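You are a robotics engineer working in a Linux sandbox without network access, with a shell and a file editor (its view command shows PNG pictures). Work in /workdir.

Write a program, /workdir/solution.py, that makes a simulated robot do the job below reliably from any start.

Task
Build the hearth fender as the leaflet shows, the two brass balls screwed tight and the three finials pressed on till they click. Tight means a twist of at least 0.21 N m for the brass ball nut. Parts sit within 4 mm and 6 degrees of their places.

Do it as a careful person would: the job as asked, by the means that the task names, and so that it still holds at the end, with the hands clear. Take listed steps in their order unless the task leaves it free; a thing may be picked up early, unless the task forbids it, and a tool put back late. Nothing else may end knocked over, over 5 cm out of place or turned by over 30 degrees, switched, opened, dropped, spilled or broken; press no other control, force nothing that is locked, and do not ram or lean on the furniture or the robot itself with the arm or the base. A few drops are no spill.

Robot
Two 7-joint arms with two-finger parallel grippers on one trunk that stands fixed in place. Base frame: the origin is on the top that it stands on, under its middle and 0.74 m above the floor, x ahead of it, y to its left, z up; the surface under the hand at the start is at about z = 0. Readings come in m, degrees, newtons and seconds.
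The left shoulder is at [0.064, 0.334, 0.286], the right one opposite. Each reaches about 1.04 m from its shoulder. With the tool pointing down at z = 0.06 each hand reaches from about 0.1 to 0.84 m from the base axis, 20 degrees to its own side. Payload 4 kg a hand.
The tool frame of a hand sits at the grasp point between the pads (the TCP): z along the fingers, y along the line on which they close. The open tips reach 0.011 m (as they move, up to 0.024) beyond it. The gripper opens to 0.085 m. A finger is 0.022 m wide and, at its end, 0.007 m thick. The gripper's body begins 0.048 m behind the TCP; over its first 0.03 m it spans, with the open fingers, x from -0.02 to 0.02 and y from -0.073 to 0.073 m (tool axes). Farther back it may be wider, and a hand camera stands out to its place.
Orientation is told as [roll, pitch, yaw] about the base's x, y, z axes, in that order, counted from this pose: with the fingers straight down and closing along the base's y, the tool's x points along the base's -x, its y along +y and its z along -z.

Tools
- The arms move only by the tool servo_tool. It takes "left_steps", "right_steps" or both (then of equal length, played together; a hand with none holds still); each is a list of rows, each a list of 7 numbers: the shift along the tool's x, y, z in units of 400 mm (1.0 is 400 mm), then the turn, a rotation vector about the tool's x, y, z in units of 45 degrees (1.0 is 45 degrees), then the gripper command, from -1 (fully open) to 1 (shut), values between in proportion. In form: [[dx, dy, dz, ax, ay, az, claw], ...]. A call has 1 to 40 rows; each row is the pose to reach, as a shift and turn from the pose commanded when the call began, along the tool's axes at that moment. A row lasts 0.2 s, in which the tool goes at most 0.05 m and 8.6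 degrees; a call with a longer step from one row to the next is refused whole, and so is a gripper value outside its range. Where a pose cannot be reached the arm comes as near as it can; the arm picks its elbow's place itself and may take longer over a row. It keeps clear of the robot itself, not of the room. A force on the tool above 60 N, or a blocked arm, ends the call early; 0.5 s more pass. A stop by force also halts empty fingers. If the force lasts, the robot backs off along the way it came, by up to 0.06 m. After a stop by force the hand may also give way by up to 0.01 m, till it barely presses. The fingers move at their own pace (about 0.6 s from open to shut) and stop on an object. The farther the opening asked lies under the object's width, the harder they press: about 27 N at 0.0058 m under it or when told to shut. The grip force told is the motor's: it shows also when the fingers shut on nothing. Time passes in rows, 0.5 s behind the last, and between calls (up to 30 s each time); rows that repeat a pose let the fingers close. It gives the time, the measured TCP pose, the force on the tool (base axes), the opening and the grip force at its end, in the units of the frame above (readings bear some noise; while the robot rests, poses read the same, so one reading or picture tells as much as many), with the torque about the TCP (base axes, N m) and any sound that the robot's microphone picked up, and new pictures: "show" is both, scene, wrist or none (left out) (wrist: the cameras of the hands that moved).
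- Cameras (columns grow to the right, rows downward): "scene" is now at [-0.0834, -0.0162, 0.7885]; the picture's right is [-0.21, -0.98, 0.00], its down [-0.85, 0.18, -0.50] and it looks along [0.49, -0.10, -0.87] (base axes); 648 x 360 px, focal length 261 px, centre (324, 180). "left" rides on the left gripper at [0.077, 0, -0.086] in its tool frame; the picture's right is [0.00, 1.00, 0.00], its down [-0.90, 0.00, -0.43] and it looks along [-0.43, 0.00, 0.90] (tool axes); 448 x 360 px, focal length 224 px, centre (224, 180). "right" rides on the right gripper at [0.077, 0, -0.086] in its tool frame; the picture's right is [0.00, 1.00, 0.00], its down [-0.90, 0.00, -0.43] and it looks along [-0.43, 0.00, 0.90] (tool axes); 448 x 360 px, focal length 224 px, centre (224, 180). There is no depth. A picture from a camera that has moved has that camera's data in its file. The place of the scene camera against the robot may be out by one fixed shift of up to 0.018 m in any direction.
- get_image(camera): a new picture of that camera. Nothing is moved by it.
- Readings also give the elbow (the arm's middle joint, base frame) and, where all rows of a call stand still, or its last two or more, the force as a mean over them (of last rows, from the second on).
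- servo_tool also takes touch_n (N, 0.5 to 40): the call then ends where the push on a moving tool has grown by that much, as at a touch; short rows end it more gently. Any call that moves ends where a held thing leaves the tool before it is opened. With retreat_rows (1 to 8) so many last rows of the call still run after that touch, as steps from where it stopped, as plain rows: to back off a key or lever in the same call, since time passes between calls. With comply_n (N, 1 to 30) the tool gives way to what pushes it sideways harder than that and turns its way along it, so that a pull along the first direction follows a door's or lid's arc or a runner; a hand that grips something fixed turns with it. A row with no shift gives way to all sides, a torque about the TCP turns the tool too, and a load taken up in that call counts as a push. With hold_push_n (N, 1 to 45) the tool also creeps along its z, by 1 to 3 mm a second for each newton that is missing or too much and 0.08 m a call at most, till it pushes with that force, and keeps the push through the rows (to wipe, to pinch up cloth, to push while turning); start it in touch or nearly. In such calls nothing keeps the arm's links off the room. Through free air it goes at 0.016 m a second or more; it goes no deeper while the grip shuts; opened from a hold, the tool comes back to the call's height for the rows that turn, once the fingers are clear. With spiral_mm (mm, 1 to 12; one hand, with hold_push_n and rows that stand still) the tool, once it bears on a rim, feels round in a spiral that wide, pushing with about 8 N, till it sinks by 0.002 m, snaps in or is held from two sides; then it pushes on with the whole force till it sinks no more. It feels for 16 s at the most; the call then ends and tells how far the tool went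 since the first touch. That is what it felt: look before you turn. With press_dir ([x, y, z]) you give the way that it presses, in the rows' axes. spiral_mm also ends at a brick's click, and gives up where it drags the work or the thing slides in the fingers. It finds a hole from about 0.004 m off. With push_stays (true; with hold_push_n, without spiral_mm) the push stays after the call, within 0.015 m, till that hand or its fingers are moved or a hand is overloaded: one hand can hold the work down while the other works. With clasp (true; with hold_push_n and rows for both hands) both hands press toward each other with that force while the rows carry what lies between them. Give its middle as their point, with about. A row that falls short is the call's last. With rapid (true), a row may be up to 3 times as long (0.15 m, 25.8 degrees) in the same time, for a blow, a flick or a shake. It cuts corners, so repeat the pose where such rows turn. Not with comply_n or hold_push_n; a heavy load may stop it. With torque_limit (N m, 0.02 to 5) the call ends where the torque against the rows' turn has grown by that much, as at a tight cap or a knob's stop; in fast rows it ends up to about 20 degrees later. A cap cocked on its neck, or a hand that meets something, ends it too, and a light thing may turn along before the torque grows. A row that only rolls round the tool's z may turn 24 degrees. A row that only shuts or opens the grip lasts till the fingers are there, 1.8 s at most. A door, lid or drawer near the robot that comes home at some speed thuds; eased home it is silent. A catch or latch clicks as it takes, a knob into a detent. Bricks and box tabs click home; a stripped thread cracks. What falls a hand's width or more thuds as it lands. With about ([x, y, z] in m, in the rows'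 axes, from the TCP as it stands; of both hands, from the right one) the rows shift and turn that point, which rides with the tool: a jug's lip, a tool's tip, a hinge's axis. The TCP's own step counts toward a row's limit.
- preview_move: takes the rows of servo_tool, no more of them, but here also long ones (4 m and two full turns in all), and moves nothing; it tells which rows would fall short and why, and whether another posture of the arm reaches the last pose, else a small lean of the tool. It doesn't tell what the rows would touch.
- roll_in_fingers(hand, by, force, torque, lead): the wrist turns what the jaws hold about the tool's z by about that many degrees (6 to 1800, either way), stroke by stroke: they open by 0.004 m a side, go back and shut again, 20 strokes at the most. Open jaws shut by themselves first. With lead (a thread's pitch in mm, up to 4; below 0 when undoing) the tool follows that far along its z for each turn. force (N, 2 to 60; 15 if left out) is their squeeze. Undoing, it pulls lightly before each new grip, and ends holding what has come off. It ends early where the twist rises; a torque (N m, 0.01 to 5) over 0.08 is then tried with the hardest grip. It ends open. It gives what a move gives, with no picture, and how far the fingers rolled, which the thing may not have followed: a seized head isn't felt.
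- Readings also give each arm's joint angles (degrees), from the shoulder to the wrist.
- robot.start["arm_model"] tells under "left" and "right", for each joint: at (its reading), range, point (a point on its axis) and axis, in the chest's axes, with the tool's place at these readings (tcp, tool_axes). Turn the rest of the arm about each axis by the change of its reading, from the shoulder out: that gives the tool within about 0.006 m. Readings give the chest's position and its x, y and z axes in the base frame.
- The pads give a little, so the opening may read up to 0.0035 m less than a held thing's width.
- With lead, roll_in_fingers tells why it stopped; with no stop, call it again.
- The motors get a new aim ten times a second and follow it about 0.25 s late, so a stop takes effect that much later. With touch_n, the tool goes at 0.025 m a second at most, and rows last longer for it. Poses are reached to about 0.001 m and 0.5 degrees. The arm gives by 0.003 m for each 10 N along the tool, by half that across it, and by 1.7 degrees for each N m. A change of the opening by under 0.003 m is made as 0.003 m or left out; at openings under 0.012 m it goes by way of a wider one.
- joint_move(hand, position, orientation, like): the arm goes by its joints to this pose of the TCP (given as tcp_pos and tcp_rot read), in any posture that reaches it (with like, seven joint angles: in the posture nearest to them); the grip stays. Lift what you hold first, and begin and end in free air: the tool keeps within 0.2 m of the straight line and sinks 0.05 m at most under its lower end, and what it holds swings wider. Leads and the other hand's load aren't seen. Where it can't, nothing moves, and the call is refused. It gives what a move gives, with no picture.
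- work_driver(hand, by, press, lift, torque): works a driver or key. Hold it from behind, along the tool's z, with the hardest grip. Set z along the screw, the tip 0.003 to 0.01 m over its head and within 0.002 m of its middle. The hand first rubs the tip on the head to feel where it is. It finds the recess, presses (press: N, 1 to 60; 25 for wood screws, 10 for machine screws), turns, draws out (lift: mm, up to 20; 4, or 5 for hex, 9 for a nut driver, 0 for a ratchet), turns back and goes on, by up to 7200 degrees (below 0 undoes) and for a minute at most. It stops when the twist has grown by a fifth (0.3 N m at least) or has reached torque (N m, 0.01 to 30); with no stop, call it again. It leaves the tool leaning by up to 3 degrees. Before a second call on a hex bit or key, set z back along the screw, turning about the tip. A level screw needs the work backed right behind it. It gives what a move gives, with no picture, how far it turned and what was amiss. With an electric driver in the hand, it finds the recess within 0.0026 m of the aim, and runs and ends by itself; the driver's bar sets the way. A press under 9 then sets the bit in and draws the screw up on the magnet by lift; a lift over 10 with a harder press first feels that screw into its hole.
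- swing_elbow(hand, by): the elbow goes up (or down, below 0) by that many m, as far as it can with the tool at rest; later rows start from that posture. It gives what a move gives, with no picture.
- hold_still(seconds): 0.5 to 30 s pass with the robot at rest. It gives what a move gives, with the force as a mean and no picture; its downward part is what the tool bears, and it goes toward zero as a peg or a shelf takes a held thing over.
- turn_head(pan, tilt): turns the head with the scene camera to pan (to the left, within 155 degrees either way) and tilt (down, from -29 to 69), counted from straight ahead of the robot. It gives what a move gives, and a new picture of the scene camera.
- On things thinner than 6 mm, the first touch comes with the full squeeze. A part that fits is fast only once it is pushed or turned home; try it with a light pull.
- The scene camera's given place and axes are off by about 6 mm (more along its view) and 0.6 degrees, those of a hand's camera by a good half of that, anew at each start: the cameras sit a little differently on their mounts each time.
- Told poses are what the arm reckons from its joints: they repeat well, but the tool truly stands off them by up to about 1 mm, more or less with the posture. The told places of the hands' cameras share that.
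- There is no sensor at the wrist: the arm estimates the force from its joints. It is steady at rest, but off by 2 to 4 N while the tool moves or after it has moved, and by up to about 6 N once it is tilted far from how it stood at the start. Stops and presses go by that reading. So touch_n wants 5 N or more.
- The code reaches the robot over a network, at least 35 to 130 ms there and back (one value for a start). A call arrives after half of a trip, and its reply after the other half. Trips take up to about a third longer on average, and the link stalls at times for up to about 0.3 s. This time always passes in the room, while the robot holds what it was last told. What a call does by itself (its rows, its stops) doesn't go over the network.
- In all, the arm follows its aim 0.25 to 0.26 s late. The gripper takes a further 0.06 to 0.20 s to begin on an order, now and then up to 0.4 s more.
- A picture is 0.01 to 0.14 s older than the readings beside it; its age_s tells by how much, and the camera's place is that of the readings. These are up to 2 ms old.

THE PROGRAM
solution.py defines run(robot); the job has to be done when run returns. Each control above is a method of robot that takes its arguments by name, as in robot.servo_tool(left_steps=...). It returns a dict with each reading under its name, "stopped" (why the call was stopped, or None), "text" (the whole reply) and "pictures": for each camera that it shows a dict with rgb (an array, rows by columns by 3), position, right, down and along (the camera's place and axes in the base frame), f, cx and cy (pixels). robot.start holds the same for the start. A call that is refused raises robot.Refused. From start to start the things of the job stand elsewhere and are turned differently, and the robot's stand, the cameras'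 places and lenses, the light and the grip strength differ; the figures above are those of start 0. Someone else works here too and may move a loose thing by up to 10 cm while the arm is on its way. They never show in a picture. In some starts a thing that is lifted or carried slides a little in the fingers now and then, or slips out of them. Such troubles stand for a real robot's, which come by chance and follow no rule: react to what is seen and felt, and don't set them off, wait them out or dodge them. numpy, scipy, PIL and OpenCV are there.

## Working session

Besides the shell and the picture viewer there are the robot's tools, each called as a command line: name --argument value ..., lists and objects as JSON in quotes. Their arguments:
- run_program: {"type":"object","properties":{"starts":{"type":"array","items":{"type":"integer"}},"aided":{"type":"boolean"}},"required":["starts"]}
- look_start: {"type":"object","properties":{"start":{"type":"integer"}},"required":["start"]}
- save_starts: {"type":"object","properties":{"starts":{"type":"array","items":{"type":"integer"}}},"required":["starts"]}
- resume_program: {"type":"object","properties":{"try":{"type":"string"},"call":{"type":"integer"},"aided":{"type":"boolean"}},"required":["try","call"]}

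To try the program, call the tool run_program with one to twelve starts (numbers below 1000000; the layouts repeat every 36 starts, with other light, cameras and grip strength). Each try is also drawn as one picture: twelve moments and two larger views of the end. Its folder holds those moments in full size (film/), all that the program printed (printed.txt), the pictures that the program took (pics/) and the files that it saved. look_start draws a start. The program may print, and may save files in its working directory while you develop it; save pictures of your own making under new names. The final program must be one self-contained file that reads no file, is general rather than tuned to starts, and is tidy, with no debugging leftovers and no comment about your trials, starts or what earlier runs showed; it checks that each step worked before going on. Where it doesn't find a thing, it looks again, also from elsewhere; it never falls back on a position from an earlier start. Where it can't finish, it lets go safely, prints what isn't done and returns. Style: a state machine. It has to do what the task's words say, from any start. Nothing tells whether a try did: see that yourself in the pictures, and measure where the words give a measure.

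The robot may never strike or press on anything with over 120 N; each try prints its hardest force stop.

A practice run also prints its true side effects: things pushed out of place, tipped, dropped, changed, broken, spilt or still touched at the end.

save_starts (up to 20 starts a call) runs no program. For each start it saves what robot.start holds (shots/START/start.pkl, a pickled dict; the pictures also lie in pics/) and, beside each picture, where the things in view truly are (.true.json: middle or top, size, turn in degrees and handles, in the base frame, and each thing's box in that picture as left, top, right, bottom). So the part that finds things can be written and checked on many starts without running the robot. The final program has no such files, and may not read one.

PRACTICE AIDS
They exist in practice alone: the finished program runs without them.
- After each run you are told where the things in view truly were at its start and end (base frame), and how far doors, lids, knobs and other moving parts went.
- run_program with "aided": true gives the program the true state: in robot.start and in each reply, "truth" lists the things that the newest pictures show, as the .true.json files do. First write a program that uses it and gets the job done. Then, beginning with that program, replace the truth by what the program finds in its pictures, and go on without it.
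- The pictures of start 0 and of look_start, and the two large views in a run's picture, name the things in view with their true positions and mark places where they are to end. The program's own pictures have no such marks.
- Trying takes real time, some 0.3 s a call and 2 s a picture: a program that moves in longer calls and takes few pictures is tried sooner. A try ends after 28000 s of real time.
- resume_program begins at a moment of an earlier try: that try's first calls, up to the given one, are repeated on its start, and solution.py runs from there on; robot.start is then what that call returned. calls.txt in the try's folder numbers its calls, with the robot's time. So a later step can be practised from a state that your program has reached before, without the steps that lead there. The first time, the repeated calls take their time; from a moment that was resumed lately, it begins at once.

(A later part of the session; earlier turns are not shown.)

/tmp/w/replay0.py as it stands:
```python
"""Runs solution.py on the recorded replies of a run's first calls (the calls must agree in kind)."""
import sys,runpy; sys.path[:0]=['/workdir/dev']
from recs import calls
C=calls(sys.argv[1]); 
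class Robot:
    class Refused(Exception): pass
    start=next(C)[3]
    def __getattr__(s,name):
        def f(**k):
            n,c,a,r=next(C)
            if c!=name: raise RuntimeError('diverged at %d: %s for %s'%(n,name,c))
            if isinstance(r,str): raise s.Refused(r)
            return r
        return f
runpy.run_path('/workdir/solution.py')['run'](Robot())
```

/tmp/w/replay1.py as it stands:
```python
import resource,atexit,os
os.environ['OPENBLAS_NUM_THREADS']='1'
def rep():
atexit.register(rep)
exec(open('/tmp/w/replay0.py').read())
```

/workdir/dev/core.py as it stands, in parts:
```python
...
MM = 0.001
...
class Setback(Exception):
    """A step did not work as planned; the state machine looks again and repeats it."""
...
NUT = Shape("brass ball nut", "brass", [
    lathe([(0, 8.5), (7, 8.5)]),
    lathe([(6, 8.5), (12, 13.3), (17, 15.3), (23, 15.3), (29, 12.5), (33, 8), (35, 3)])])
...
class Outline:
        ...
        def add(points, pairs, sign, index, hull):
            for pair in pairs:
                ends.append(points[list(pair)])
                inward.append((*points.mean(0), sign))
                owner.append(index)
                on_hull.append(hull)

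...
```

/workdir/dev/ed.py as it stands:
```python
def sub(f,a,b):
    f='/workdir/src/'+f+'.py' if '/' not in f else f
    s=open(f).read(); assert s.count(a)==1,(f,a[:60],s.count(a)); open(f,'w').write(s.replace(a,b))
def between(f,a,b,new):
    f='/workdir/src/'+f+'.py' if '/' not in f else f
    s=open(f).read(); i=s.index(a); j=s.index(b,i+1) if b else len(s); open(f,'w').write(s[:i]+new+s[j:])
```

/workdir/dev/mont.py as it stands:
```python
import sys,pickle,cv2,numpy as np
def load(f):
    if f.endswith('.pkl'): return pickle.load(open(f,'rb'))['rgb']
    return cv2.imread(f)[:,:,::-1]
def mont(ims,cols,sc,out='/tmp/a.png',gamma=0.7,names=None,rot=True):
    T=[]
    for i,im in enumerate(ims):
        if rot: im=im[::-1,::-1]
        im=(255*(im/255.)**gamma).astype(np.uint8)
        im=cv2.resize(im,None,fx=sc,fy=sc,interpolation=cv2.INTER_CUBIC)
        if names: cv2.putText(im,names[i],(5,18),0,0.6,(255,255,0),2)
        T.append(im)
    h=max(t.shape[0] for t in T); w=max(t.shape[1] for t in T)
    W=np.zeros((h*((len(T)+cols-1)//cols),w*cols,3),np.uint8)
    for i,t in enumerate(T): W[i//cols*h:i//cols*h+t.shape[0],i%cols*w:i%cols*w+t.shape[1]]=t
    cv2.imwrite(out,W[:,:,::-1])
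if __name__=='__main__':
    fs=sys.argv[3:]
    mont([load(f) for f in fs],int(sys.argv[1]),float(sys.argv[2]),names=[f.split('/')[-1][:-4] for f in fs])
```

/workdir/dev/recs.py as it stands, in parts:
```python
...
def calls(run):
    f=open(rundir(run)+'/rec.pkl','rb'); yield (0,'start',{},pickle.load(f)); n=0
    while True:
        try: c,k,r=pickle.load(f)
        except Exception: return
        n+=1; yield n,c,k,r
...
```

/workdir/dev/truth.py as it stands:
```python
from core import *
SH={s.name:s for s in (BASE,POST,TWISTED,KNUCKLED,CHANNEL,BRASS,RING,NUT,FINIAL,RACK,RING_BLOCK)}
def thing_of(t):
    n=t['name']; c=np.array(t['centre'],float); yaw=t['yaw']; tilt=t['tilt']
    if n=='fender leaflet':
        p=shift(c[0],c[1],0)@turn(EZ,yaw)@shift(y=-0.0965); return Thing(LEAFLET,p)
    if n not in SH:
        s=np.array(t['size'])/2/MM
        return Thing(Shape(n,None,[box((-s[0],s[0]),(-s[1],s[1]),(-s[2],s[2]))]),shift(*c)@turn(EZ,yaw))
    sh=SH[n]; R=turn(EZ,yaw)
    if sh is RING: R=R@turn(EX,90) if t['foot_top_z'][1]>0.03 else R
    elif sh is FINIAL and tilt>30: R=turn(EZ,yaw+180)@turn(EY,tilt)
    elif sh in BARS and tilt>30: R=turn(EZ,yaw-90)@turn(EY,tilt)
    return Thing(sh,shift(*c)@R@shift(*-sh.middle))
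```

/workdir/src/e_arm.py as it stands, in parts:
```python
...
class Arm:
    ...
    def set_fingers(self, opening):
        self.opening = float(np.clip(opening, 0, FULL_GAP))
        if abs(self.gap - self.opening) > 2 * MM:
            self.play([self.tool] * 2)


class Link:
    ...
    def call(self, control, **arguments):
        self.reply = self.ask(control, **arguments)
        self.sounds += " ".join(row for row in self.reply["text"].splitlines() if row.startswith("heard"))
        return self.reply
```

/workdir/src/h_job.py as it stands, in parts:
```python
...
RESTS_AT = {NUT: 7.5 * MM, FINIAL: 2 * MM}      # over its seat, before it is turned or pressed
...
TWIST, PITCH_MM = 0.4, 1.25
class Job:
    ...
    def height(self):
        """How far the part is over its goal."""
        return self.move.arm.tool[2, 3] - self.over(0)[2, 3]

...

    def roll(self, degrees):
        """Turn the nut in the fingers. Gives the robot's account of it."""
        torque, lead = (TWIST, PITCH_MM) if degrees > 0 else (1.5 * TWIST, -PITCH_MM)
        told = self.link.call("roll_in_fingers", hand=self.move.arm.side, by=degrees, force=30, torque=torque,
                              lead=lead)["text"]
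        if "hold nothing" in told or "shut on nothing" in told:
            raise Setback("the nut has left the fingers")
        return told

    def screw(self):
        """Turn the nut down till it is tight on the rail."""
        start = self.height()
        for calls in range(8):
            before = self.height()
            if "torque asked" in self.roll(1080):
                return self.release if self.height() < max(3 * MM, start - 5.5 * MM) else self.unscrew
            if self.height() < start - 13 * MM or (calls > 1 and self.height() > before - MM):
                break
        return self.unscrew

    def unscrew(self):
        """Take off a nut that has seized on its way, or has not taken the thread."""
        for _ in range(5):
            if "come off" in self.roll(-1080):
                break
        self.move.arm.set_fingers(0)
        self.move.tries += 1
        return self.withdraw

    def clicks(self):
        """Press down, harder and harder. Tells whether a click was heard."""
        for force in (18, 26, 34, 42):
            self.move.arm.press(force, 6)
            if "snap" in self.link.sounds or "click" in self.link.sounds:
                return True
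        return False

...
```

View /tmp/w/m/last.png

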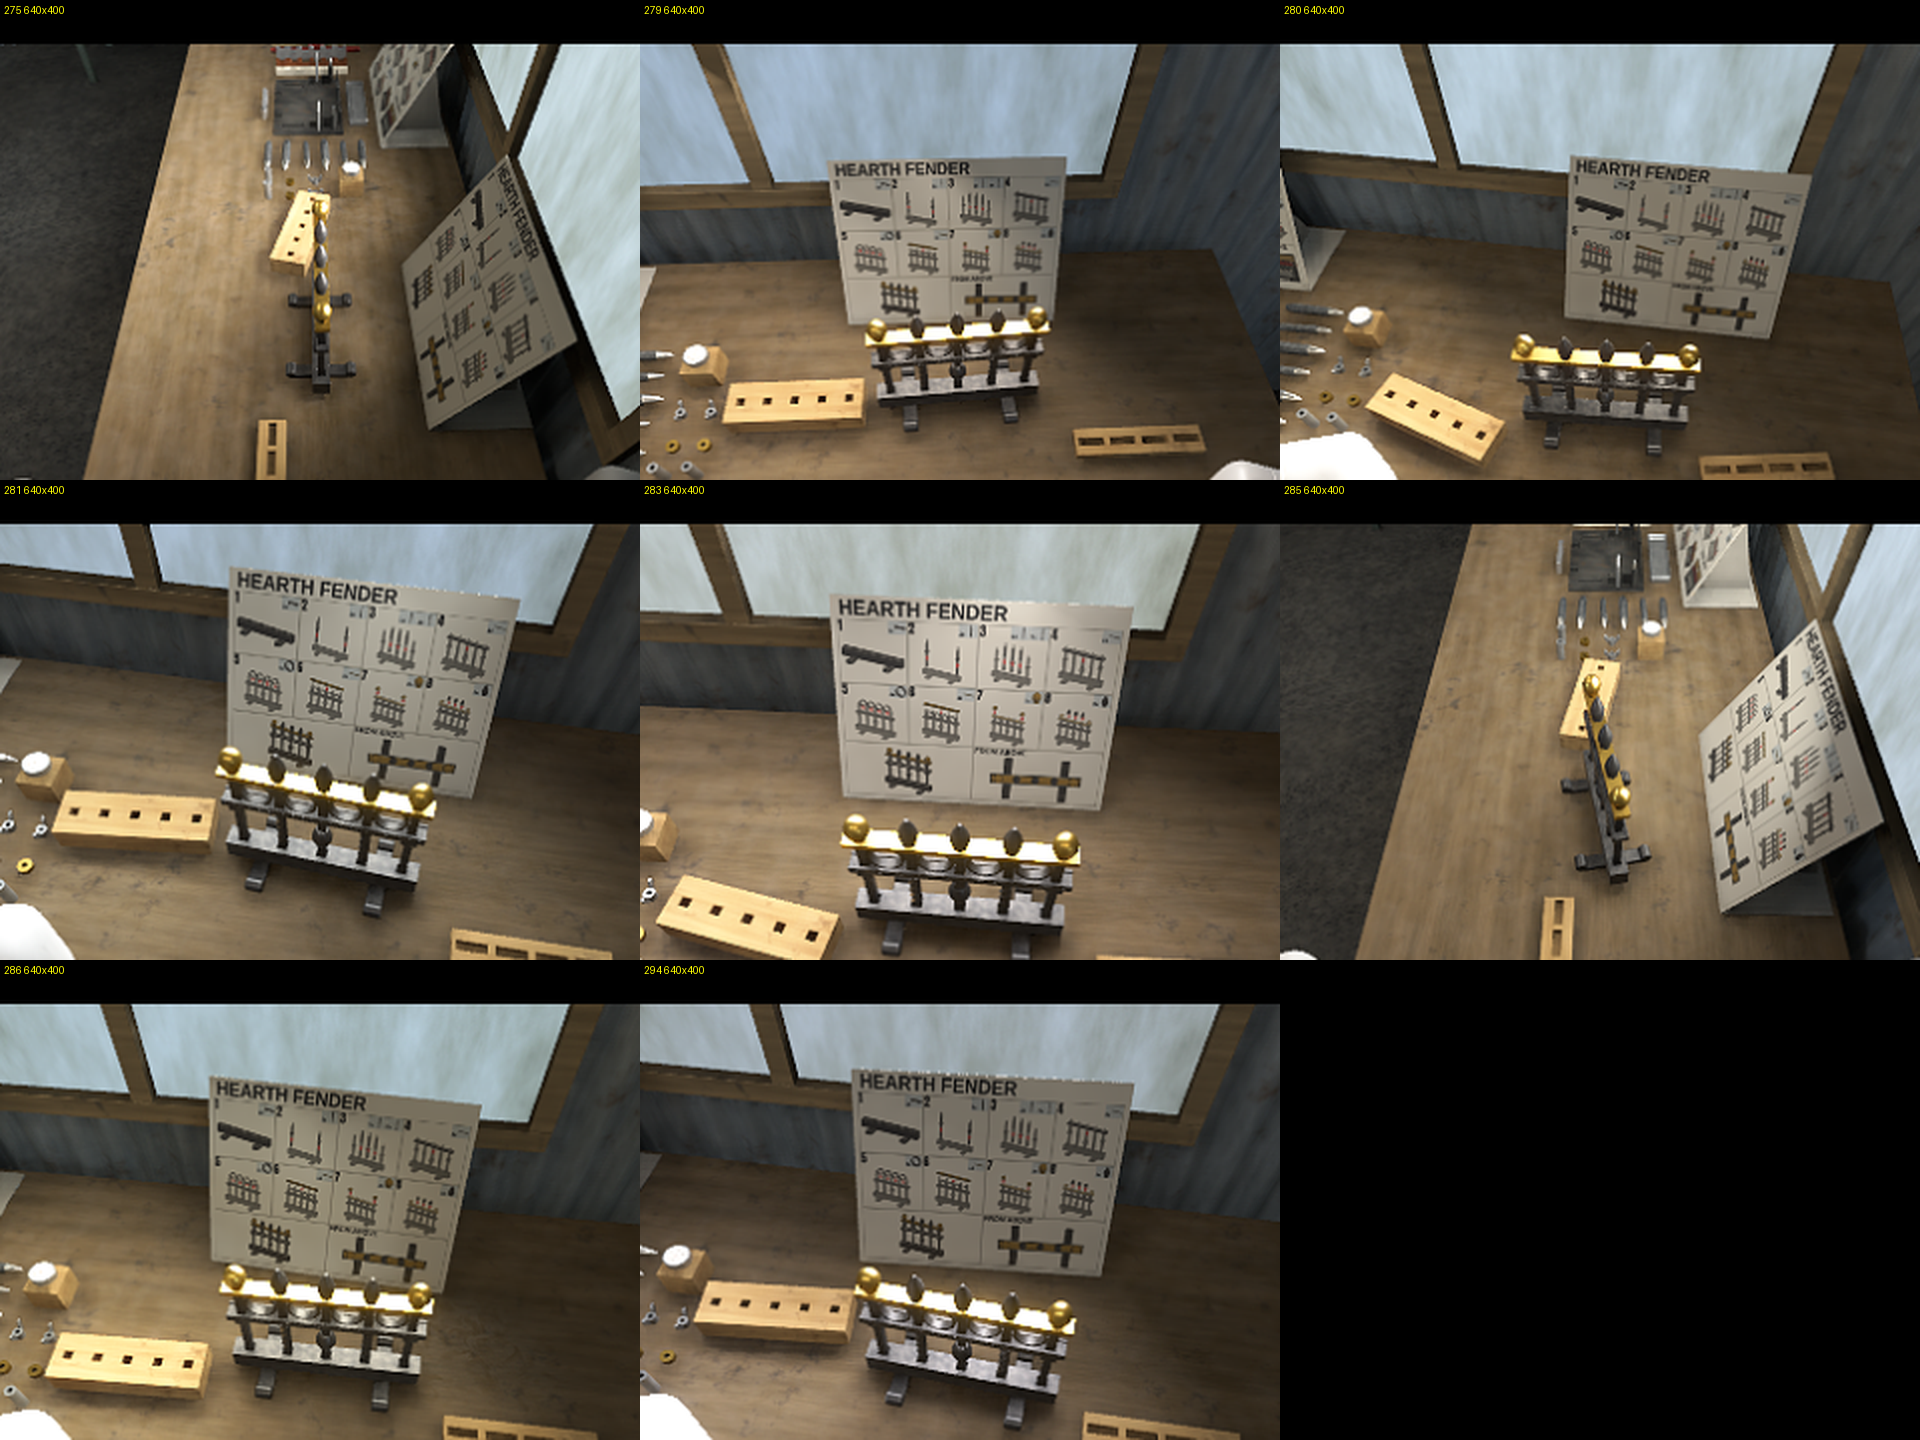

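```bash
cd /workdir && python3 - <<'E'
from PIL import Image, ImageDraw
import glob,os
for s in (275,285):
    fs=sorted(glob.glob(f"runs/031_start{s}/pics/*.png"),key=lambda f:int(os.path.basename(f).split('_')[0]))
    fs=[f for f in fs if 'scene' not in f][-42:-6]
    W=Image.new("RGB",(300*6,241*6))
    for i,f in enumerate(fs):
        im=Image.open(f).convert("RGB").resize((300,241)); ImageDraw.Draw(im).text((4,4),os.path.basename(f),fill=(255,255,0))
        W.paste(im,(300*(i%6),241*(i//6)))
    W.save(f"/tmp/w/m/w{s}.png")
E
cat /tmp/w/replay1.py | head -60; grep -n "roll_in" runs/031_start275/calls.txt | head -40
```

```text
import resource,atexit,os
os.environ['OPENBLAS_NUM_THREADS']='1'
def rep():
atexit.register(rep)
exec(open('/tmp/w/replay0.py').read())
530:530 1157.6 s roll_in_fingers
531:531 1220.5 s roll_in_fingers
532:532 1289.6 s roll_in_fingers
533:533 1353.8 s roll_in_fingers
534:534 1425.1 s roll_in_fingers
535:535 1493.3 s roll_in_fingers
634:634 1778.0 s roll_in_fingers
635:635 1839.8 s roll_in_fingers
636:636 1900.8 s roll_in_fingers
637:637 1923.5 s roll_in_fingers
638:638 1989.6 s roll_in_fingers
639:639 2059.9 s roll_in_fingers
640:640 2131.2 s roll_in_fingers
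641:641 2150.3 s roll_in_fingers
728:728 2423.5 s roll_in_fingers
729:729 2483.2 s roll_in_fingers
730:730 2535.5 s roll_in_fingers
795:795 2704.6 s roll_in_fingers
796:796 2763.9 s roll_in_fingers
797:797 2832.1 s roll_in_fingers
```

View /tmp/w/m/w285.png

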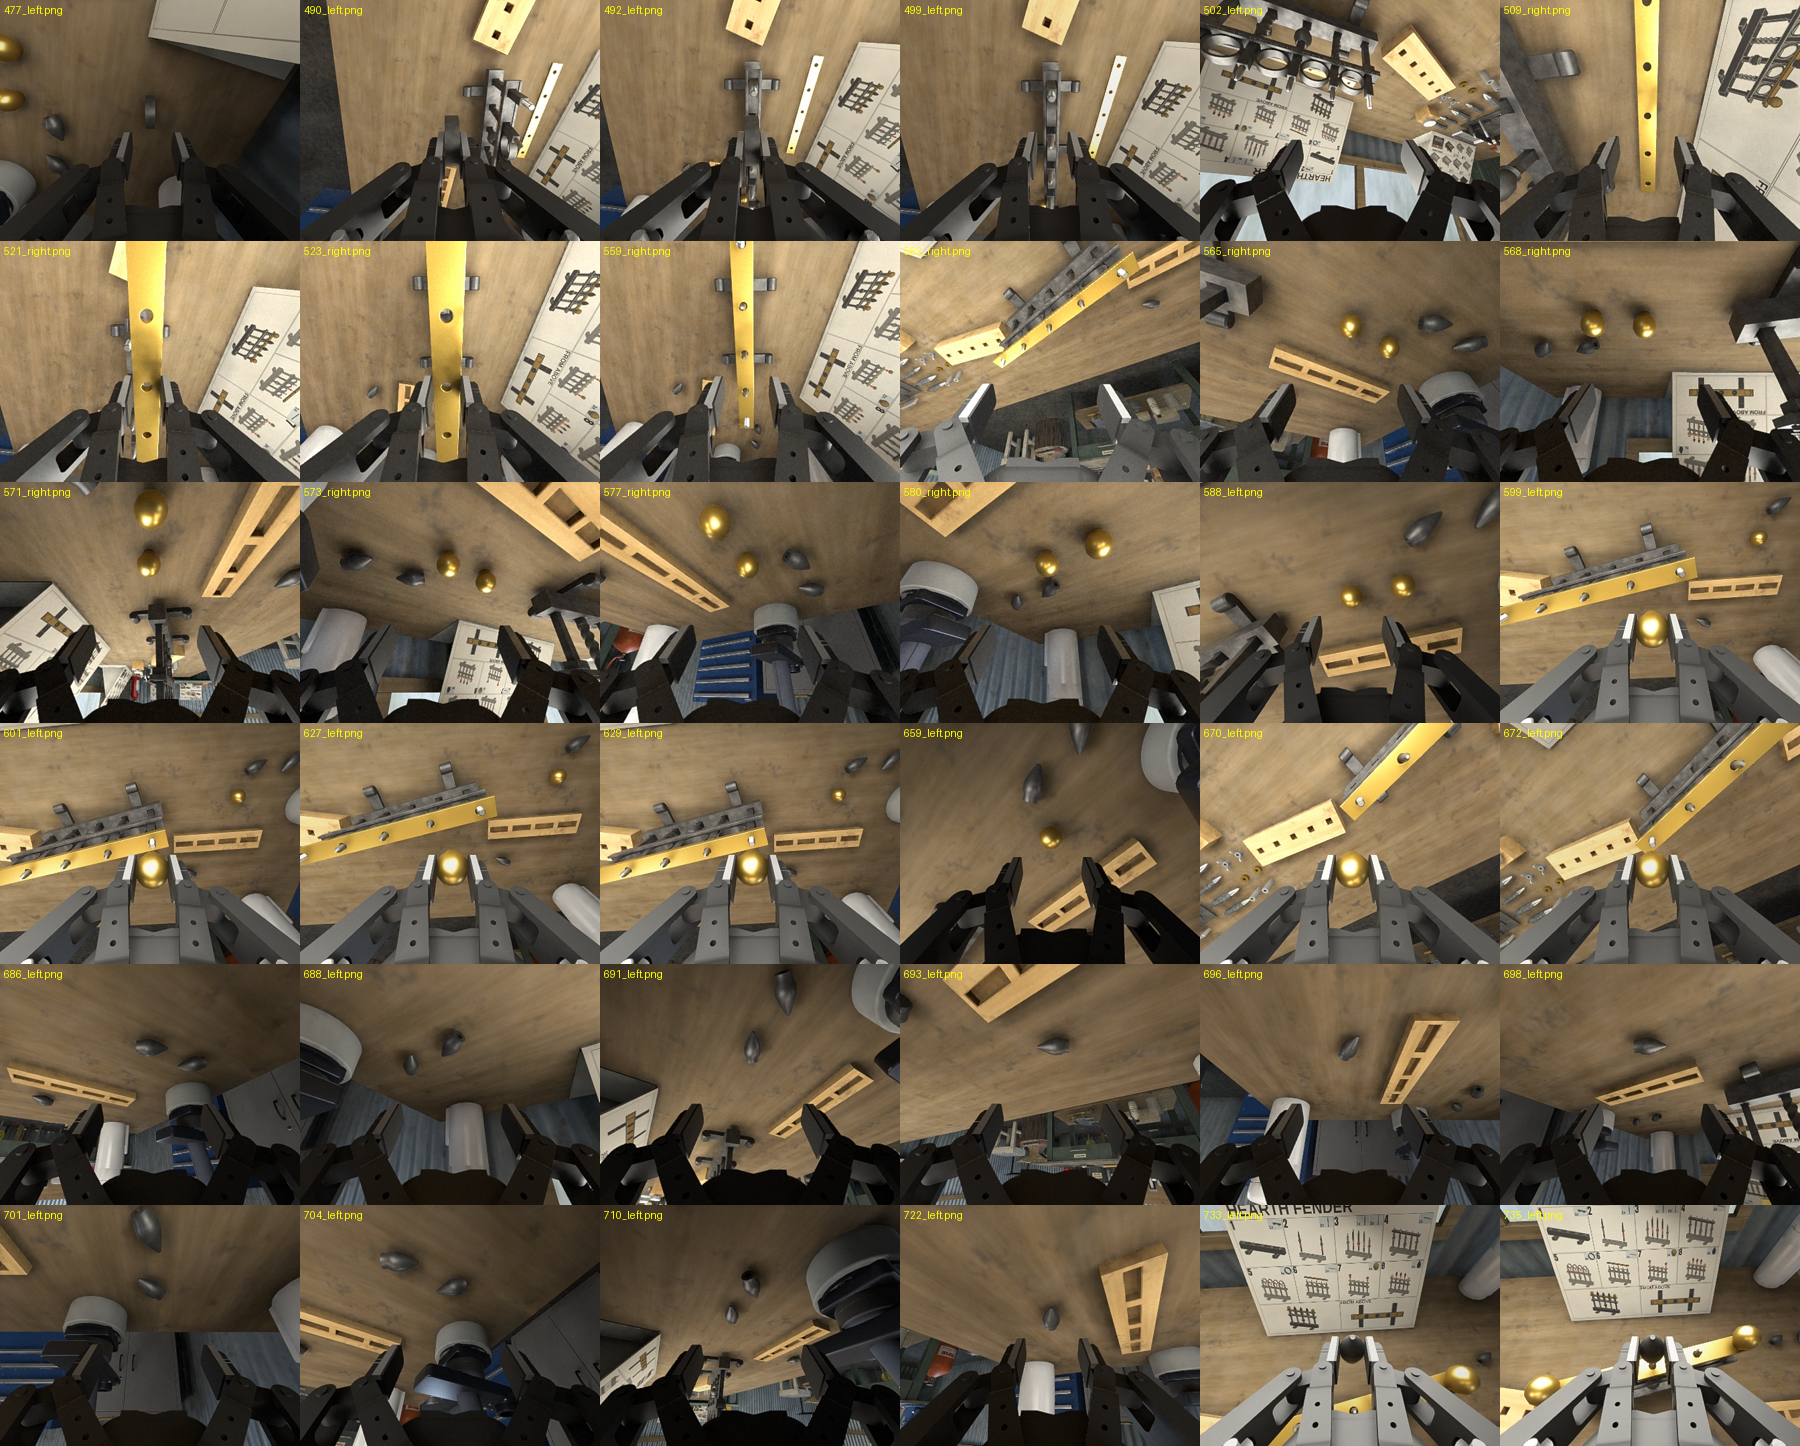

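```bash
cd /workdir && cat /tmp/w/replay0.py | head -70; ls runs/027_start246; sed -n 1,40p src/h_job.py; grep -n "^import\|^from" solution.py
```

```text
"""Runs solution.py on the recorded replies of a run's first calls (the calls must agree in kind)."""
import sys,runpy; sys.path[:0]=['/workdir/dev']
from recs import calls
C=calls(sys.argv[1]); 
class Robot:
    class Refused(Exception): pass
    start=next(C)[3]
    def __getattr__(s,name):
        def f(**k):
            n,c,a,r=next(C)
            if c!=name: raise RuntimeError('diverged at %d: %s for %s'%(n,name,c))
            if isinstance(r,str): raise s.Refused(r)
            return r
        return f
runpy.run_path('/workdir/solution.py')['run'](Robot())
calls.txt
cases.pkl
film
film.png
log.txt
ov
printed.txt
rec.pkl
snap_0068.pkl
snap_0105.pkl
snap_0139.pkl
snap_0159.pkl
snap_0191.pkl
snap_0225.pkl
snap_0268.pkl
snap_0302.pkl
snap_0330.pkl
snap_0367.pkl
snap_0398.pkl
snap_0430.pkl
snap_0470.pkl
snap_0485.pkl
snap_0515.pkl
snap_0538.pkl
snap_0548.pkl
snap_0573.pkl
snap_0581.pkl
snap_0610.pkl
snap_0637.pkl
snap_0667.pkl
snap_0694.pkl
snap_0723.pkl
snap_0739.pkl
snap_0747.pkl
snap_0776.pkl
solution.py
# ----------------------------------------------------------------------------- the state machine

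MOST_SETBACKS, MOST_STATES, MOST_DETOURS, MOST_SURVEYS = 30, 1200, 12, 4
MARGINS = 3 * MM, 0.5 * MM, -2.5 * MM           # around the hand; with the last it may brush a neighbour
RESTS_AT = {NUT: 7.5 * MM, FINIAL: 2 * MM}      # over its seat, before it is turned or pressed
# A part that has slid in the fingers seems to stay high; up to so many mm it can only be down all the same.
SLIDE = {POST: 22, TWISTED: 22, KNUCKLED: 22, CHANNEL: 12, BRASS: 9, RING: 16, NUT: 3.2, FINIAL: 4.5}
# Tries aside: mm across the line on which the fingers close, mm along it, and degrees of turn.
PECKS = {**dict.fromkeys(BARS, [(3, 0, 0), (-3, 0, 0), (6, 0, 0), (-6, 0, 0), (0, 3, 0), (0, -3, 0)]),
         **dict.fromkeys(RAILS, [(0, 0, 1), (0, 0, -1)]),
         RING: [(1, 0, 0), (-1, 0, 0)],
         NUT: [(3, 0, 0), (-3, 0, 0)],
         FINIAL: [3 * heading(degrees) for degrees in (0, 180, 60, 240, 120, 300)]}
STRAIGHT = (0, 0, 0)
TWIST, PITCH_MM = 0.4, 1.25


class Job:
    """Each state does one thing, checks it, and returns the state that comes next."""

    def __init__(self, robot):
        self.link = Link(robot)
        left, right = self.arms = Arm(self.link, "left"), Arm(self.link, "right")
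        left.other, right.other = right, left
        self.sight = Sight(self.link, self.arms)
        self.move = self.put = self.twin = None
        self.failed = []            # reaches that did not work: (arm, tool pose)
        self.doubted = []           # places of things that have just had a second look
        self.suspects = []          # places where something has gone wrong
        self.studied = set()        # nuts and finials whose tilt is known
        self.surveys = 0            # since the last part went in
        self.detours = 0            # moves since then, or since the last survey

    @property
    def scene(self):
        return self.sight.scene

    def run(self):
        state, setbacks = self.begin, 0
        for _ in range(MOST_STATES):
7:import contextlib
8:import functools
9:import heapq
10:import itertools
11:import warnings
13:import cv2
14:import numpy as np
15:from scipy import ndimage
16:from scipy.spatial import cKDTree
17:from scipy.spatial.transform import Rotation
```

```bash
cd /workdir && timeout 300 python3 - <<'E'
import sys; sys.path[:0]=['dev']
from recs import calls
import glob,os
seen=set()
for d in sorted(glob.glob('runs/027_start*'))+['runs/024_start232']:
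    if not os.path.exists(d+'/rec.pkl'): print('no',d); continue
    out=[]
    try:
        for n,c,a,r in calls(os.path.basename(d)):
            if c=='roll_in_fingers' and not isinstance(r,str):
                if not seen: print([k for k in r], r['text']); seen.add(1)
                keys=[k for k in r if 'roll' in k]
                ls=[l for l in r['text'].splitlines() if 'stop' in l or 'roll' in l or 'why' in l or 'torque asked' in l]
                out.append((n,a['by'],[r[k] for k in keys],round(r[a['hand']+'_tcp_pos'][2]*1000,1),r['stopped'],ls[-1:] ))
    except Exception as e: print('err',e)
    print(d)
    for o in out: print('   ',o)
E
```

```text
['stopped', 'text', 'time', 'left_tcp_pos', 'left_tcp_rot', 'left_contact_force', 'left_mean force', 'left_moment', 'left_finger_gap', 'left_grasp_force', 'left_joint angles', 'left_elbow', 'right_tcp_pos', 'right_tcp_rot', 'right_contact_force', 'right_mean force', 'right_moment', 'right_finger_gap', 'right_grasp_force', 'right_joint angles', 'right_elbow', 'chest position', 'chest axes', 'head pan, tilt', 'fingers rolled', 'strokes', 'pictures'] time: 1092.8
left_tcp_pos: [0.4313, 0.25, 0.8531]
left_tcp_rot: [-32.8, 76.5, 146.9]
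left_contact_force: [2.4, -1.0, 1.5]
left_mean force: [2.4, -1.06, 1.61]
left_moment: [0.29, 0.13, 0.3]
left_finger_gap: 0.0849
left_grasp_force: 0.1
left_joint angles: [-18.8, -19.9, -21.4, 60.0, 0.5, 60.0, -0.2]
left_elbow: [-0.0791, 0.289, 0.6811]
right_tcp_pos: [0.3641, -0.1637, 0.2367]
right_tcp_rot: [-0.7, -0.1, -3.4]
right_contact_force: [-1.1, -1.1, -0.3]
right_mean force: [-1.18, -1.07, -0.21]
right_moment: [0.26, -0.01, -0.1]
right_finger_gap: 0.0471
right_grasp_force: 0.1
right_joint angles: [90.3, 28.4, 87.9, 110.8, -29.5, 70.6, -175.6]
right_elbow: [0.07, -0.1239, 0.6529]
chest position: [-0.0002, 0.0001, 0.2858]
chest axes: [[1.0, 0.0, 0.0], [0.0, 1.0, 0.0], [0.0, 0.0, 1.0]]
head pan, tilt: [-5.4, 60.0]
fingers rolled: 850.0
strokes: 5
runs/027_start240
    (513, 1080, [850.0], 236.7, None, ['fingers rolled: 850.0'])
    (514, 1080, [740.0], 234.6, None, ['fingers rolled: 740.0'])
    (515, 1080, [611.0], 233.3, 'the twist at the wrist rose to the torque asked for', ['stopped: the twist at the wrist rose to the torque asked for'])
    (572, 1080, [860.0], 236.5, None, ['fingers rolled: 860.0'])
    (573, 1080, [720.0], 234.0, None, ['fingers rolled: 720.0'])
    (574, 1080, [611.0], 232.5, 'the twist at the wrist rose to the torque asked for', ['stopped: the twist at the wrist rose to the torque asked for'])
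runs/027_start241
    (488, 1080, [870.0], 236.1, None, ['fingers rolled: 870.0'])
    (489, 1080, [720.0], 234.3, None, ['fingers rolled: 720.0'])
    (490, 1080, [578.0], 232.9, 'the twist at the wrist rose to the torque asked for', ['stopped: the twist at the wrist rose to the torque asked for'])
    (548, 1080, [960.0], 235.0, None, ['fingers rolled: 960.0'])
    (549, 1080, [720.0], 232.6, None, ['fingers rolled: 720.0'])
    (550, 1080, [476.0], 230.7, 'the twist at the wrist rose to the torque asked for', ['stopped: the twist at the wrist rose to the torque asked for'])
runs/027_start242
    (524, 1080, [1030.0], 235.2, None, ['fingers rolled: 1030.0'])
    (525, 1080, [710.0], 232.6, None, ['fingers rolled: 710.0'])
    (526, 1080, [481.0], 231.5, 'the twist at the wrist rose to the torque asked for', ['stopped: the twist at the wrist rose to the torque asked for'])
    (552, 1080, [740.0], 236.5, None, ['fingers rolled: 740.0'])
    (553, 1080, [720.0], 235.3, None, ['fingers rolled: 720.0'])
    (554, 1080, [720.0], 233.1, None, ['fingers rolled: 720.0'])
    (555, 1080, [38.0], 232.8, 'the twist at the wrist rose to the torque asked for', ['stopped: the twist at the wrist rose to the torque asked for'])
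runs/027_start246
    (512, 1080, [750.0], 236.5, None, ['fingers rolled: 750.0'])
    (513, 1080, [770.0], 234.7, None, ['fingers rolled: 770.0'])
    (514, 1080, [656.0], 233.3, 'the twist at the wrist rose to the torque asked for', ['stopped: the twist at the wrist rose to the torque asked for'])
    (606, 1080, [840.0], 236.1, None, ['fingers rolled: 840.0'])
    (607, 1080, [720.0], 233.4, None, ['fingers rolled: 720.0'])
    (608, 1080, [604.0], 231.3, 'the twist at the wrist rose to the torque asked for', ['stopped: the twist at the wrist rose to the torque asked for'])
runs/027_start248
runs/027_start251
    (469, 1080, [950.0], 236.5, None, ['fingers rolled: 950.0'])
    (470, 1080, [720.0], 234.2, None, ['fingers rolled: 720.0'])
    (471, 1080, [502.0], 233.1, 'the twist at the wrist rose to the torque asked for', ['stopped: the twist at the wrist rose to the torque asked for'])
    (496, 1080, [720.0], 235.9, None, ['fingers rolled: 720.0'])
    (497, 1080, [730.0], 233.4, None, ['fingers rolled: 730.0'])
    (498, 1080, [720.0], 230.4, None, ['fingers rolled: 720.0'])
    (499, 1080, [2.0], 230.5, 'the twist at the wrist rose to the torque asked for', ['stopped: the twist at the wrist rose to the torque asked for'])
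runs/027_start252
    (535, 1080, [1020.0], 234.1, None, ['fingers rolled: 1020.0'])
    (536, 1080, [720.0], 232.5, None, ['fingers rolled: 720.0'])
    (537, 1080, [453.0], 230.9, 'the twist at the wrist rose to the torque asked for', ['stopped: the twist at the wrist rose to the torque asked for'])
    (583, 1080, [850.0], 234.1, None, ['fingers rolled: 850.0'])
    (584, 1080, [720.0], 231.1, None, ['fingers rolled: 720.0'])
    (585, 1080, [604.0], 228.1, 'the twist at the wrist rose to the torque asked for', ['stopped: the twist at the wrist rose to the torque asked for'])
runs/027_start253
    (623, 1080, [860.0], 236.9, None, ['fingers rolled: 860.0'])
    (624, 1080, [770.0], 235.0, None, ['fingers rolled: 770.0'])
    (625, 1080, [592.0], 233.7, 'the twist at the wrist rose to the torque asked for', ['stopped: the twist at the wrist rose to the torque asked for'])
    (651, 1080, [750.0], 235.9, None, ['fingers rolled: 750.0'])
    (652, 1080, [720.0], 233.7, None, ['fingers rolled: 720.0'])
    (653, 1080, [692.0], 231.8, 'the twist at the wrist rose to the torque asked for', ['stopped: the twist at the wrist rose to the torque asked for'])
runs/027_start257
    (498, 1080, [970.0], 234.4, None, ['fingers rolled: 970.0'])
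    (499, 1080, [720.0], 231.7, None, ['fingers rolled: 720.0'])
    (500, 1080, [509.0], 230.0, 'the twist at the wrist rose to the torque asked for', ['stopped: the twist at the wrist rose to the torque asked for'])
    (526, 1080, [860.0], 237.3, None, ['fingers rolled: 860.0'])
    (527, 1080, [720.0], 236.0, None, ['fingers rolled: 720.0'])
    (528, 1080, [604.0], 234.3, 'the twist at the wrist rose to the torque asked for', ['stopped: the twist at the wrist rose to the torque asked for'])
runs/027_start260
    (486, 1080, [820.0], 236.9, None, ['fingers rolled: 820.0'])
    (487, 1080, [720.0], 234.8, None, ['fingers rolled: 720.0'])
    (488, 1080, [656.0], 233.6, 'the twist at the wrist rose to the torque asked for', ['stopped: the twist at the wrist rose to the torque asked for'])
    (548, 1080, [830.0], 237.4, None, ['fingers rolled: 830.0'])
    (549, 1080, [720.0], 236.0, None, ['fingers rolled: 720.0'])
    (550, 1080, [636.0], 234.7, 'the twist at the wrist rose to the torque asked for', ['stopped: the twist at the wrist rose to the torque asked for'])
runs/027_start269
    (465, 1080, [780.0], 235.1, None, ['fingers rolled: 780.0'])
    (466, 1080, [720.0], 232.1, None, ['fingers rolled: 720.0'])
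    (467, 1080, [695.0], 229.2, 'the twist at the wrist rose to the torque asked for', ['stopped: the twist at the wrist rose to the torque asked for'])
    (492, 1080, [880.0], 235.5, None, ['fingers rolled: 880.0'])
    (493, 1080, [720.0], 232.3, None, ['fingers rolled: 720.0'])
    (494, 1080, [595.0], 229.9, 'the twist at the wrist rose to the torque asked for', ['stopped: the twist at the wrist rose to the torque asked for'])
runs/027_start274
    (517, 1080, [940.0], 235.2, None, ['fingers rolled: 940.0'])
    (518, 1080, [720.0], 232.4, None, ['fingers rolled: 720.0'])
    (519, 1080, [553.0], 230.5, 'the twist at the wrist rose to the torque asked for', ['stopped: the twist at the wrist rose to the torque asked for'])
    (546, 1080, [740.0], 235.8, None, ['fingers rolled: 740.0'])
    (547, 1080, [720.0], 234.1, None, ['fingers rolled: 720.0'])
    (548, 1080, [720.0], 231.7, None, ['fingers rolled: 720.0'])
    (549, 1080, [38.0], 231.7, 'the twist at the wrist rose to the torque asked for', ['stopped: the twist at the wrist rose to the torque asked for'])
runs/024_start232
    (466, 1080, [920.0], 236.6, None, ['fingers rolled: 920.0'])
    (467, 1080, [720.0], 235.1, None, ['fingers rolled: 720.0'])
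    (468, 1080, [553.0], 233.4, 'the twist at the wrist rose to the torque asked for', ['stopped: the twist at the wrist rose to the torque asked for'])
    (493, 1080, [930.0], 236.6, None, ['fingers rolled: 930.0'])
    (494, 1080, [720.0], 234.3, None, ['fingers rolled: 720.0'])
    (495, 1080, [531.0], 236.5, 'the twist at the wrist rose to the torque asked for', ['stopped: the twist at the wrist rose to the torque asked for'])
    (496, -1080, [-900.0], 239.7, None, ['fingers rolled: -900.0'])
    (497, -1080, [-720.0], 242.4, None, ['fingers rolled: -720.0'])
    (498, -1080, [-720.0], 244.6, None, ['fingers rolled: -720.0'])
    (499, -1080, [-44.0], 244.4, 'the twist at the wrist rose to the torque asked for', ['stopped: the twist at the wrist rose to the torque asked for'])
    (500, -1080, [-48.0], 244.7, 'the twist at the wrist rose to the torque asked for', ['stopped: the twist at the wrist rose to the torque asked for'])
    (555, 1080, [770.0], 237.1, None, ['fingers rolled: 770.0'])
    (556, 1080, [720.0], 234.5, None, ['fingers rolled: 720.0'])
    (557, 1080, [680.0], 233.5, 'the twist at the wrist rose to the torque asked for', ['stopped: the twist at the wrist rose to the torque asked for'])
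```

```bash
cd /workdir && python3 - <<'E'
import sys; sys.path[:0]=['dev']
from ed import *
sub('h_job','''TWIST, PITCH_MM = 0.4, 1.25
''','''TWIST, PITCH_MM = 0.4, 1.25
THREAD = 360 * RESTS_AT[NUT] / (PITCH_MM * MM)  # degrees by which a nut turns down to its seat
''')
between('h_job','    def roll(self, degrees):','    def clicks(self):','''    def roll(self, degrees):
        """Turn the nut in the fingers. Gives the robot's account of it, and how far they rolled."""
        torque, lead = (TWIST, PITCH_MM) if degrees > 0 else (1.5 * TWIST, -PITCH_MM)
        reply = self.link.call("roll_in_fingers", hand=self.move.arm.side, by=degrees, force=30, torque=torque,
                               lead=lead)
        if "hold nothing" in reply["text"] or "shut on nothing" in reply["text"]:
            raise Setback("the nut has left the fingers")
        return reply["text"], reply.get("fingers rolled", 0)

    def screw(self):
        """Turn the nut till it is tight; it is on its seat if it has made its turns, or the hand has come down."""
        start, turned = self.height(), 0
        for _ in range(8):
            before = self.height()
            told, rolled = self.roll(1080)
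            turned += rolled
            if "torque asked" in told:
                is_seated = turned > THREAD - 180 or self.height() < max(3 * MM, start - 5.5 * MM)
                return self.release if is_seated else self.unscrew
            if self.height() < start - 13 * MM or (turned > THREAD + 360 and self.height() > before - MM):
                break
        return self.unscrew

    def unscrew(self):
        """Take off a nut that has seized on its way, or has not taken the thread."""
        for _ in range(5):
            if "come off" in self.roll(-1080)[0]:
                break
        self.move.arm.set_fingers(0)
        self.move.tries += 1
        return self.withdraw

''')
E
sed -n 38,298p src/h_job.py
```

```text
    def run(self):
        state, setbacks = self.begin, 0
        for _ in range(MOST_STATES):
            try:
                state = state()
            except (Setback, self.link.refused) as setback:
                print(f"Setback: {setback}")
                setbacks += 1
                state = self.recover if self.sight.calibrated else self.begin
            if state is None or setbacks > MOST_SETBACKS:
                break
        self.finish()

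    def suspect(self, place):
        self.suspects = [p for p in self.suspects if np.hypot(*(p - place)[:2]) > 0.1] + [place]

    def is_first_doubt(self, thing):
        """Whether a thing that is not seen well where it should be has had no second look there yet."""
        is_first = all(np.linalg.norm(thing.middle - place) > 0.012 for place in self.doubted)
        self.doubted.append(thing.middle)
        return is_first

    # ---- finding things and choosing a move

    def begin(self):
        for arm in self.arms:
            self.sight.park(arm)
        self.sight.find_bench()
        return self.survey

    def survey(self):
        self.surveys += 1
        if self.surveys > MOST_SURVEYS:
            return None
        self.failed, self.studied, self.detours = [], set(), 0
        self.sight.survey()
        if not self.sight.calibrated:
            return self.survey
        x, y, _ = self.scene.base.middle
        self.link.call("turn_head", pan=float(np.degrees(np.arctan2(y, x + 0.1))), tilt=60)
        return self.choose

    def choose(self):
        """Find the next move of the leaflet's first unfinished step."""
        slots = self.scene.next_slots
        if not slots:
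            return None
        parts = self.scene.loose(slots[0].shape)
        if slots[0].shape in RESTS_AT and not self.studied.issuperset(parts):
            return self.study
        self.detours += 1
        for margin in MARGINS if parts and self.detours <= MOST_DETOURS else ():
            self.move = next(self.moves(slots, margin), None)
            if self.move:
                return self.approach
        return self.shove if parts and self.detours <= MOST_DETOURS else self.survey

    def study(self):
        """Look at the nuts or the finials from the sides, to see how each of them is tilted."""
        scene = self.scene
        for part in scene.loose(scene.next_slots[0].shape):
            if part not in self.studied:
                before, pictures = part.pose, self.sight.views(self.arms, part.middle, 3, 0.2, dip=45)
                if not pictures or orient(part, pictures, scene.without(part)) < SURE:
                    part.pose = before
                    if self.is_first_doubt(part):
                        self.suspect(part.middle)
                self.studied.add(part)
        return self.look_again

    def moves(self, slots, margin):
        """Moves that bring the job on: straight into a slot, to a better grip, or clearing the way."""
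        scene = self.scene

        def planner(part):
            return Planner(scene, self.arms, part, self.failed, margin)

        def out_of_the_way(parts):
            return filter(None, (planner(part).by_regrip(None) for part in parts if not scene.stands_in_rack(part)))

        for slot in slots:
            yield from filter(None, (planner(part).direct(slot) for part in scene.loose() if scene.is_on(part, slot)))
        for slot in slots:
            yield from out_of_the_way(blockers(Thing(slot.shape, scene.seat(slot)), slot.rise, scene.loose(), None))
            planners = [planner(part) for part in scene.loose(slot.shape)]
            free = [p for p in planners if not blockers(p.part, 0.05, scene.loose(), p.part)]
            yield from sorted(filter(None, (p.direct(slot) for p in free)), key=lambda move: move.cost)
            yield from filter(None, (p.by_regrip(slot) for p in free))
        wanted = scene.loose(*(slot.shape for slot in slots))
        for part in wanted:
            gaps = {other: gap(other, [part]) for other in scene.loose() if other is not part}
            yield from out_of_the_way(sorted((other for other in gaps if gaps[other] < 0.035), key=gaps.get))
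        yield from out_of_the_way(wanted if margin < MM and self.detours == 1 else ())

    def shove(self):
        """Push or pull a part that no grip can lift out of its corner."""
        scene, slots = self.scene, self.scene.next_slots
        parts = [part for part in scene.loose(*(slot.shape for slot in slots))
                 if not (scene.stands_in_rack(part) or any(scene.is_on(part, slot) for slot in slots))]
        for margin, part in itertools.product(MARGINS[1:], parts):
            planner = Planner(scene, self.arms, part, self.failed, margin)
            reach = not planner.by_regrip(None) and planner.shove()
            if reach:
                arm, (before, start, end, _) = reach.arm, reach.poses
                self.failed.append((arm, start))
                arm.set_fingers(reach.opening)
                if self.sight.go(arm, reach.postures) and arm.glide(before, rest=1) and arm.can_glide(start, end):
                    if arm.glide(start, 0.005, rest=1, touch_n=10):
                        arm.set_fingers(0)
                        arm.glide(end, 0.004, touch_n=10)
                        arm.set_fingers(reach.opening)
                    arm.glide(arm.tool @ shift(z=-0.05), 0.01, touch_n=15)
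                    self.suspect(carry(end @ inverse(start), part.middle))
                return self.look_again
        return self.survey

    # ---- taking a part

    def approach(self):
        """Go before the part, and see from there whether it still lies as planned."""
        move, arm = self.move, self.move.arm
        self.put, move.part.pose, self.link.sounds = None, move.start, ""
        arm.set_fingers(move.pick.opening)
        if not (self.sight.go(arm, move.pick.postures) and arm.glide(move.pick.poses[0], rest=1)
                and arm.can_glide(*move.pick.poses[1:])):
            self.failed.append((arm, move.pick.poses[1]))
            return self.choose
        if not self.sight.watch_part(move.part, self.sight.picture(arm)) and self.is_first_doubt(move.part):
            raise Setback(f"the {move.part.shape.name} is not where it was")
        return self.grip

    def grip(self):
        move = self.move
        arm, part, width = move.arm, move.part, move.hold.width
        tool = off_the_bench(part.pose @ move.grip, width)
        arm.glide(tool @ shift(z=-0.045))
        arm.glide(tool, 0.005, rest=1, touch_n=10)
        if apart(arm.tool, tool)[0] > 3 * MM:
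            self.failed.append((arm, tool))
            raise Setback(f"the fingers met something at the {part.shape.name}")
        if apart(arm.tool, tool)[0] > 0.7 * MM:
            arm.glide(tool, rest=1)
        offset = (inverse(arm.tool) @ tool)[:3, 3] * (1, 0, 1)
        arm.set_fingers(0)
        if not move.is_held:
            if arm.gap < 3 * MM and part.score < SURE:
                self.scene.dismiss(part)
            raise Setback(f"the fingers did not shut on the {part.shape.name}")
        arm.load = Thing(part.shape, shift(*offset) @ inverse(tool) @ part.pose)
        self.scene.things.remove(part)
        self.studied.discard(part)
        if not (move.slot and self.scene.is_on(part, move.slot)):
            return self.lift
        self.put = Reach(arm, move.pick.poses[::-1], None, move.pick.opening, 0)
        self.twin = min(twins(part.shape), key=lambda twin: apart(move.goal @ twin, part.pose)[1])
        return self.insert

    def lift(self):
        poses = self.move.pick.poses
        came_free = self.pull_up(shift(z=poses[2][2, 3] - poses[1][2, 3]) @ self.move.arm.tool)
        self.check_grip()
        if not came_free:
            raise Setback(f"the {self.move.part.shape.name} does not come free")
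        return self.bring

    def pull_up(self, top):
        """Take the part up to a tool pose; a rail on the bars gives way to them. Tells whether it came free."""
        arm = self.move.arm
        if arm.load.shape not in RAILS or arm.held.middle[2] < BASE_TOP + 0.05:
            return arm.glide(top, 0.005, rest=1, touch_n=18)
        for _ in range(8):
            left = top[2, 3] - arm.tool[2, 3]
            if left < 2 * MM or not self.move.is_held:
                return True
            arm.glide(shift(z=min(0.02 - left, 0)) @ top, 0.002, comply_n=3)
        return False

    def check_grip(self):
        if not self.move.is_held:
            raise Setback(f"the {self.move.part.shape.name} has slipped out")

    # ---- putting it in its place

    def bring(self):
        """Take the part over its goal, planning for the way in which it really sits in the fingers."""
        move, arm = self.move, self.move.arm
        for margin in MARGINS[:2]:
            planner = Planner(self.scene, [arm], arm.held, self.failed, margin)
            station = planner.seat(move.slot) if move.slot else planner.station(move.goal, False)
            found = station.leaving(arm, inverse(arm.load.pose), move.hold.width, 8)
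            if found:
                break
        else:
            return self.put_aside
        _, self.put, self.twin = found
        move.goal = station.pose
        arrived = self.sight.go(arm, self.put.postures) and arm.glide(self.put.poses[0], rest=1)
        self.check_grip()
        if not (arrived and arm.can_glide(*self.put.poses[1:])):
            self.failed.append((arm, self.put.poses[1]))
            return self.bring
        return self.align if move.slot else self.set_down

    def put_aside(self):
        """Choose a free place for the part in the fingers; best it stands or lies there as it did before."""
        move, arm = self.move, self.move.arm
        planner = Planner(self.scene, [arm], arm.held, self.failed, MM)
        if move.part.shape in BARS and move.tries:
            lying, put = planner.tipping(move.hold)
            if put and self.sight.go(arm, put.postures):
                move.goal, move.slot, self.put, self.twin = lying, None, put, np.eye(4)
                return self.tip_over
        places = itertools.chain.from_iterable(planner.resting_places(any_way=True))
        for at in sorted(places, key=lambda at: abs(at[2, 2] - move.part.pose[2, 2]) > 0.5) + [move.part.pose]:
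            if planner.station(at, False).leaving(arm, inverse(arm.load.pose), move.hold.width, 8):
                move.goal, move.slot, move.tries = at, None, 0
                return self.bring
        return None

    def over(self, height, peck=STRAIGHT):
        """The tool pose that holds the part so high over its goal."""
        move = self.move
        goal = self.scene.seat(move.slot) if move.slot else move.goal
        closing = unit(self.put.poses[1][:3, 1] * (1, 1, 0))
        aside = (peck[0] * np.cross(closing, EZ) + peck[1] * closing) * MM
        nudged = shift(*goal[:3, 3] + aside + height * EZ) @ turn(EZ, peck[2]) @ pose(goal[:3, :3])
        return nudged @ self.twin @ inverse(move.arm.load.pose)

    def height(self):
        """How far the part is over its goal."""
        return self.move.arm.tool[2, 3] - self.over(0)[2, 3]

    def look_at_load(self):
        """See how the part sits in the fingers, and come back over the goal. Tells whether the plan still holds."""
        arm, planned, height = self.move.arm, self.over(0), self.height()
        self.sight.watch_load(arm)
        self.check_grip()
        return np.less(apart(planned, self.over(0)), (0.02, 8)).all() and arm.glide(self.over(height), rest=1)

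    def look_at_fender(self):
        """Fit the fender under the part in the fingers. Tells whether the plan still holds."""
        scene, arm, planned = self.scene, self.move.arm, self.over(0)
        guides = [scene.base] if self.move.slot.shape in BARS else scene.mounted
        if not self.sight.watch_fender(arm, self.sight.picture(arm), guides) and self.is_first_doubt(scene.base):
            raise Setback("the fender is not where it was")
        return np.less(apart(planned, self.over(0)), (0.01, 8)).all()

    def align(self):
        slot, arm = self.move.slot, self.move.arm
        self.link.sounds = ""
        if not (self.look_at_load() and self.look_at_fender()):
            return self.bring
        if slot.rise - slot.entry > 0.05:
            arm.glide(self.over(slot.rise))
            came_down = arm.glide(self.over(slot.entry + 0.015), rest=1, touch_n=10)
            self.check_grip()
            if not (came_down and self.look_at_fender()):
                return self.withdraw
        return self.insert
```

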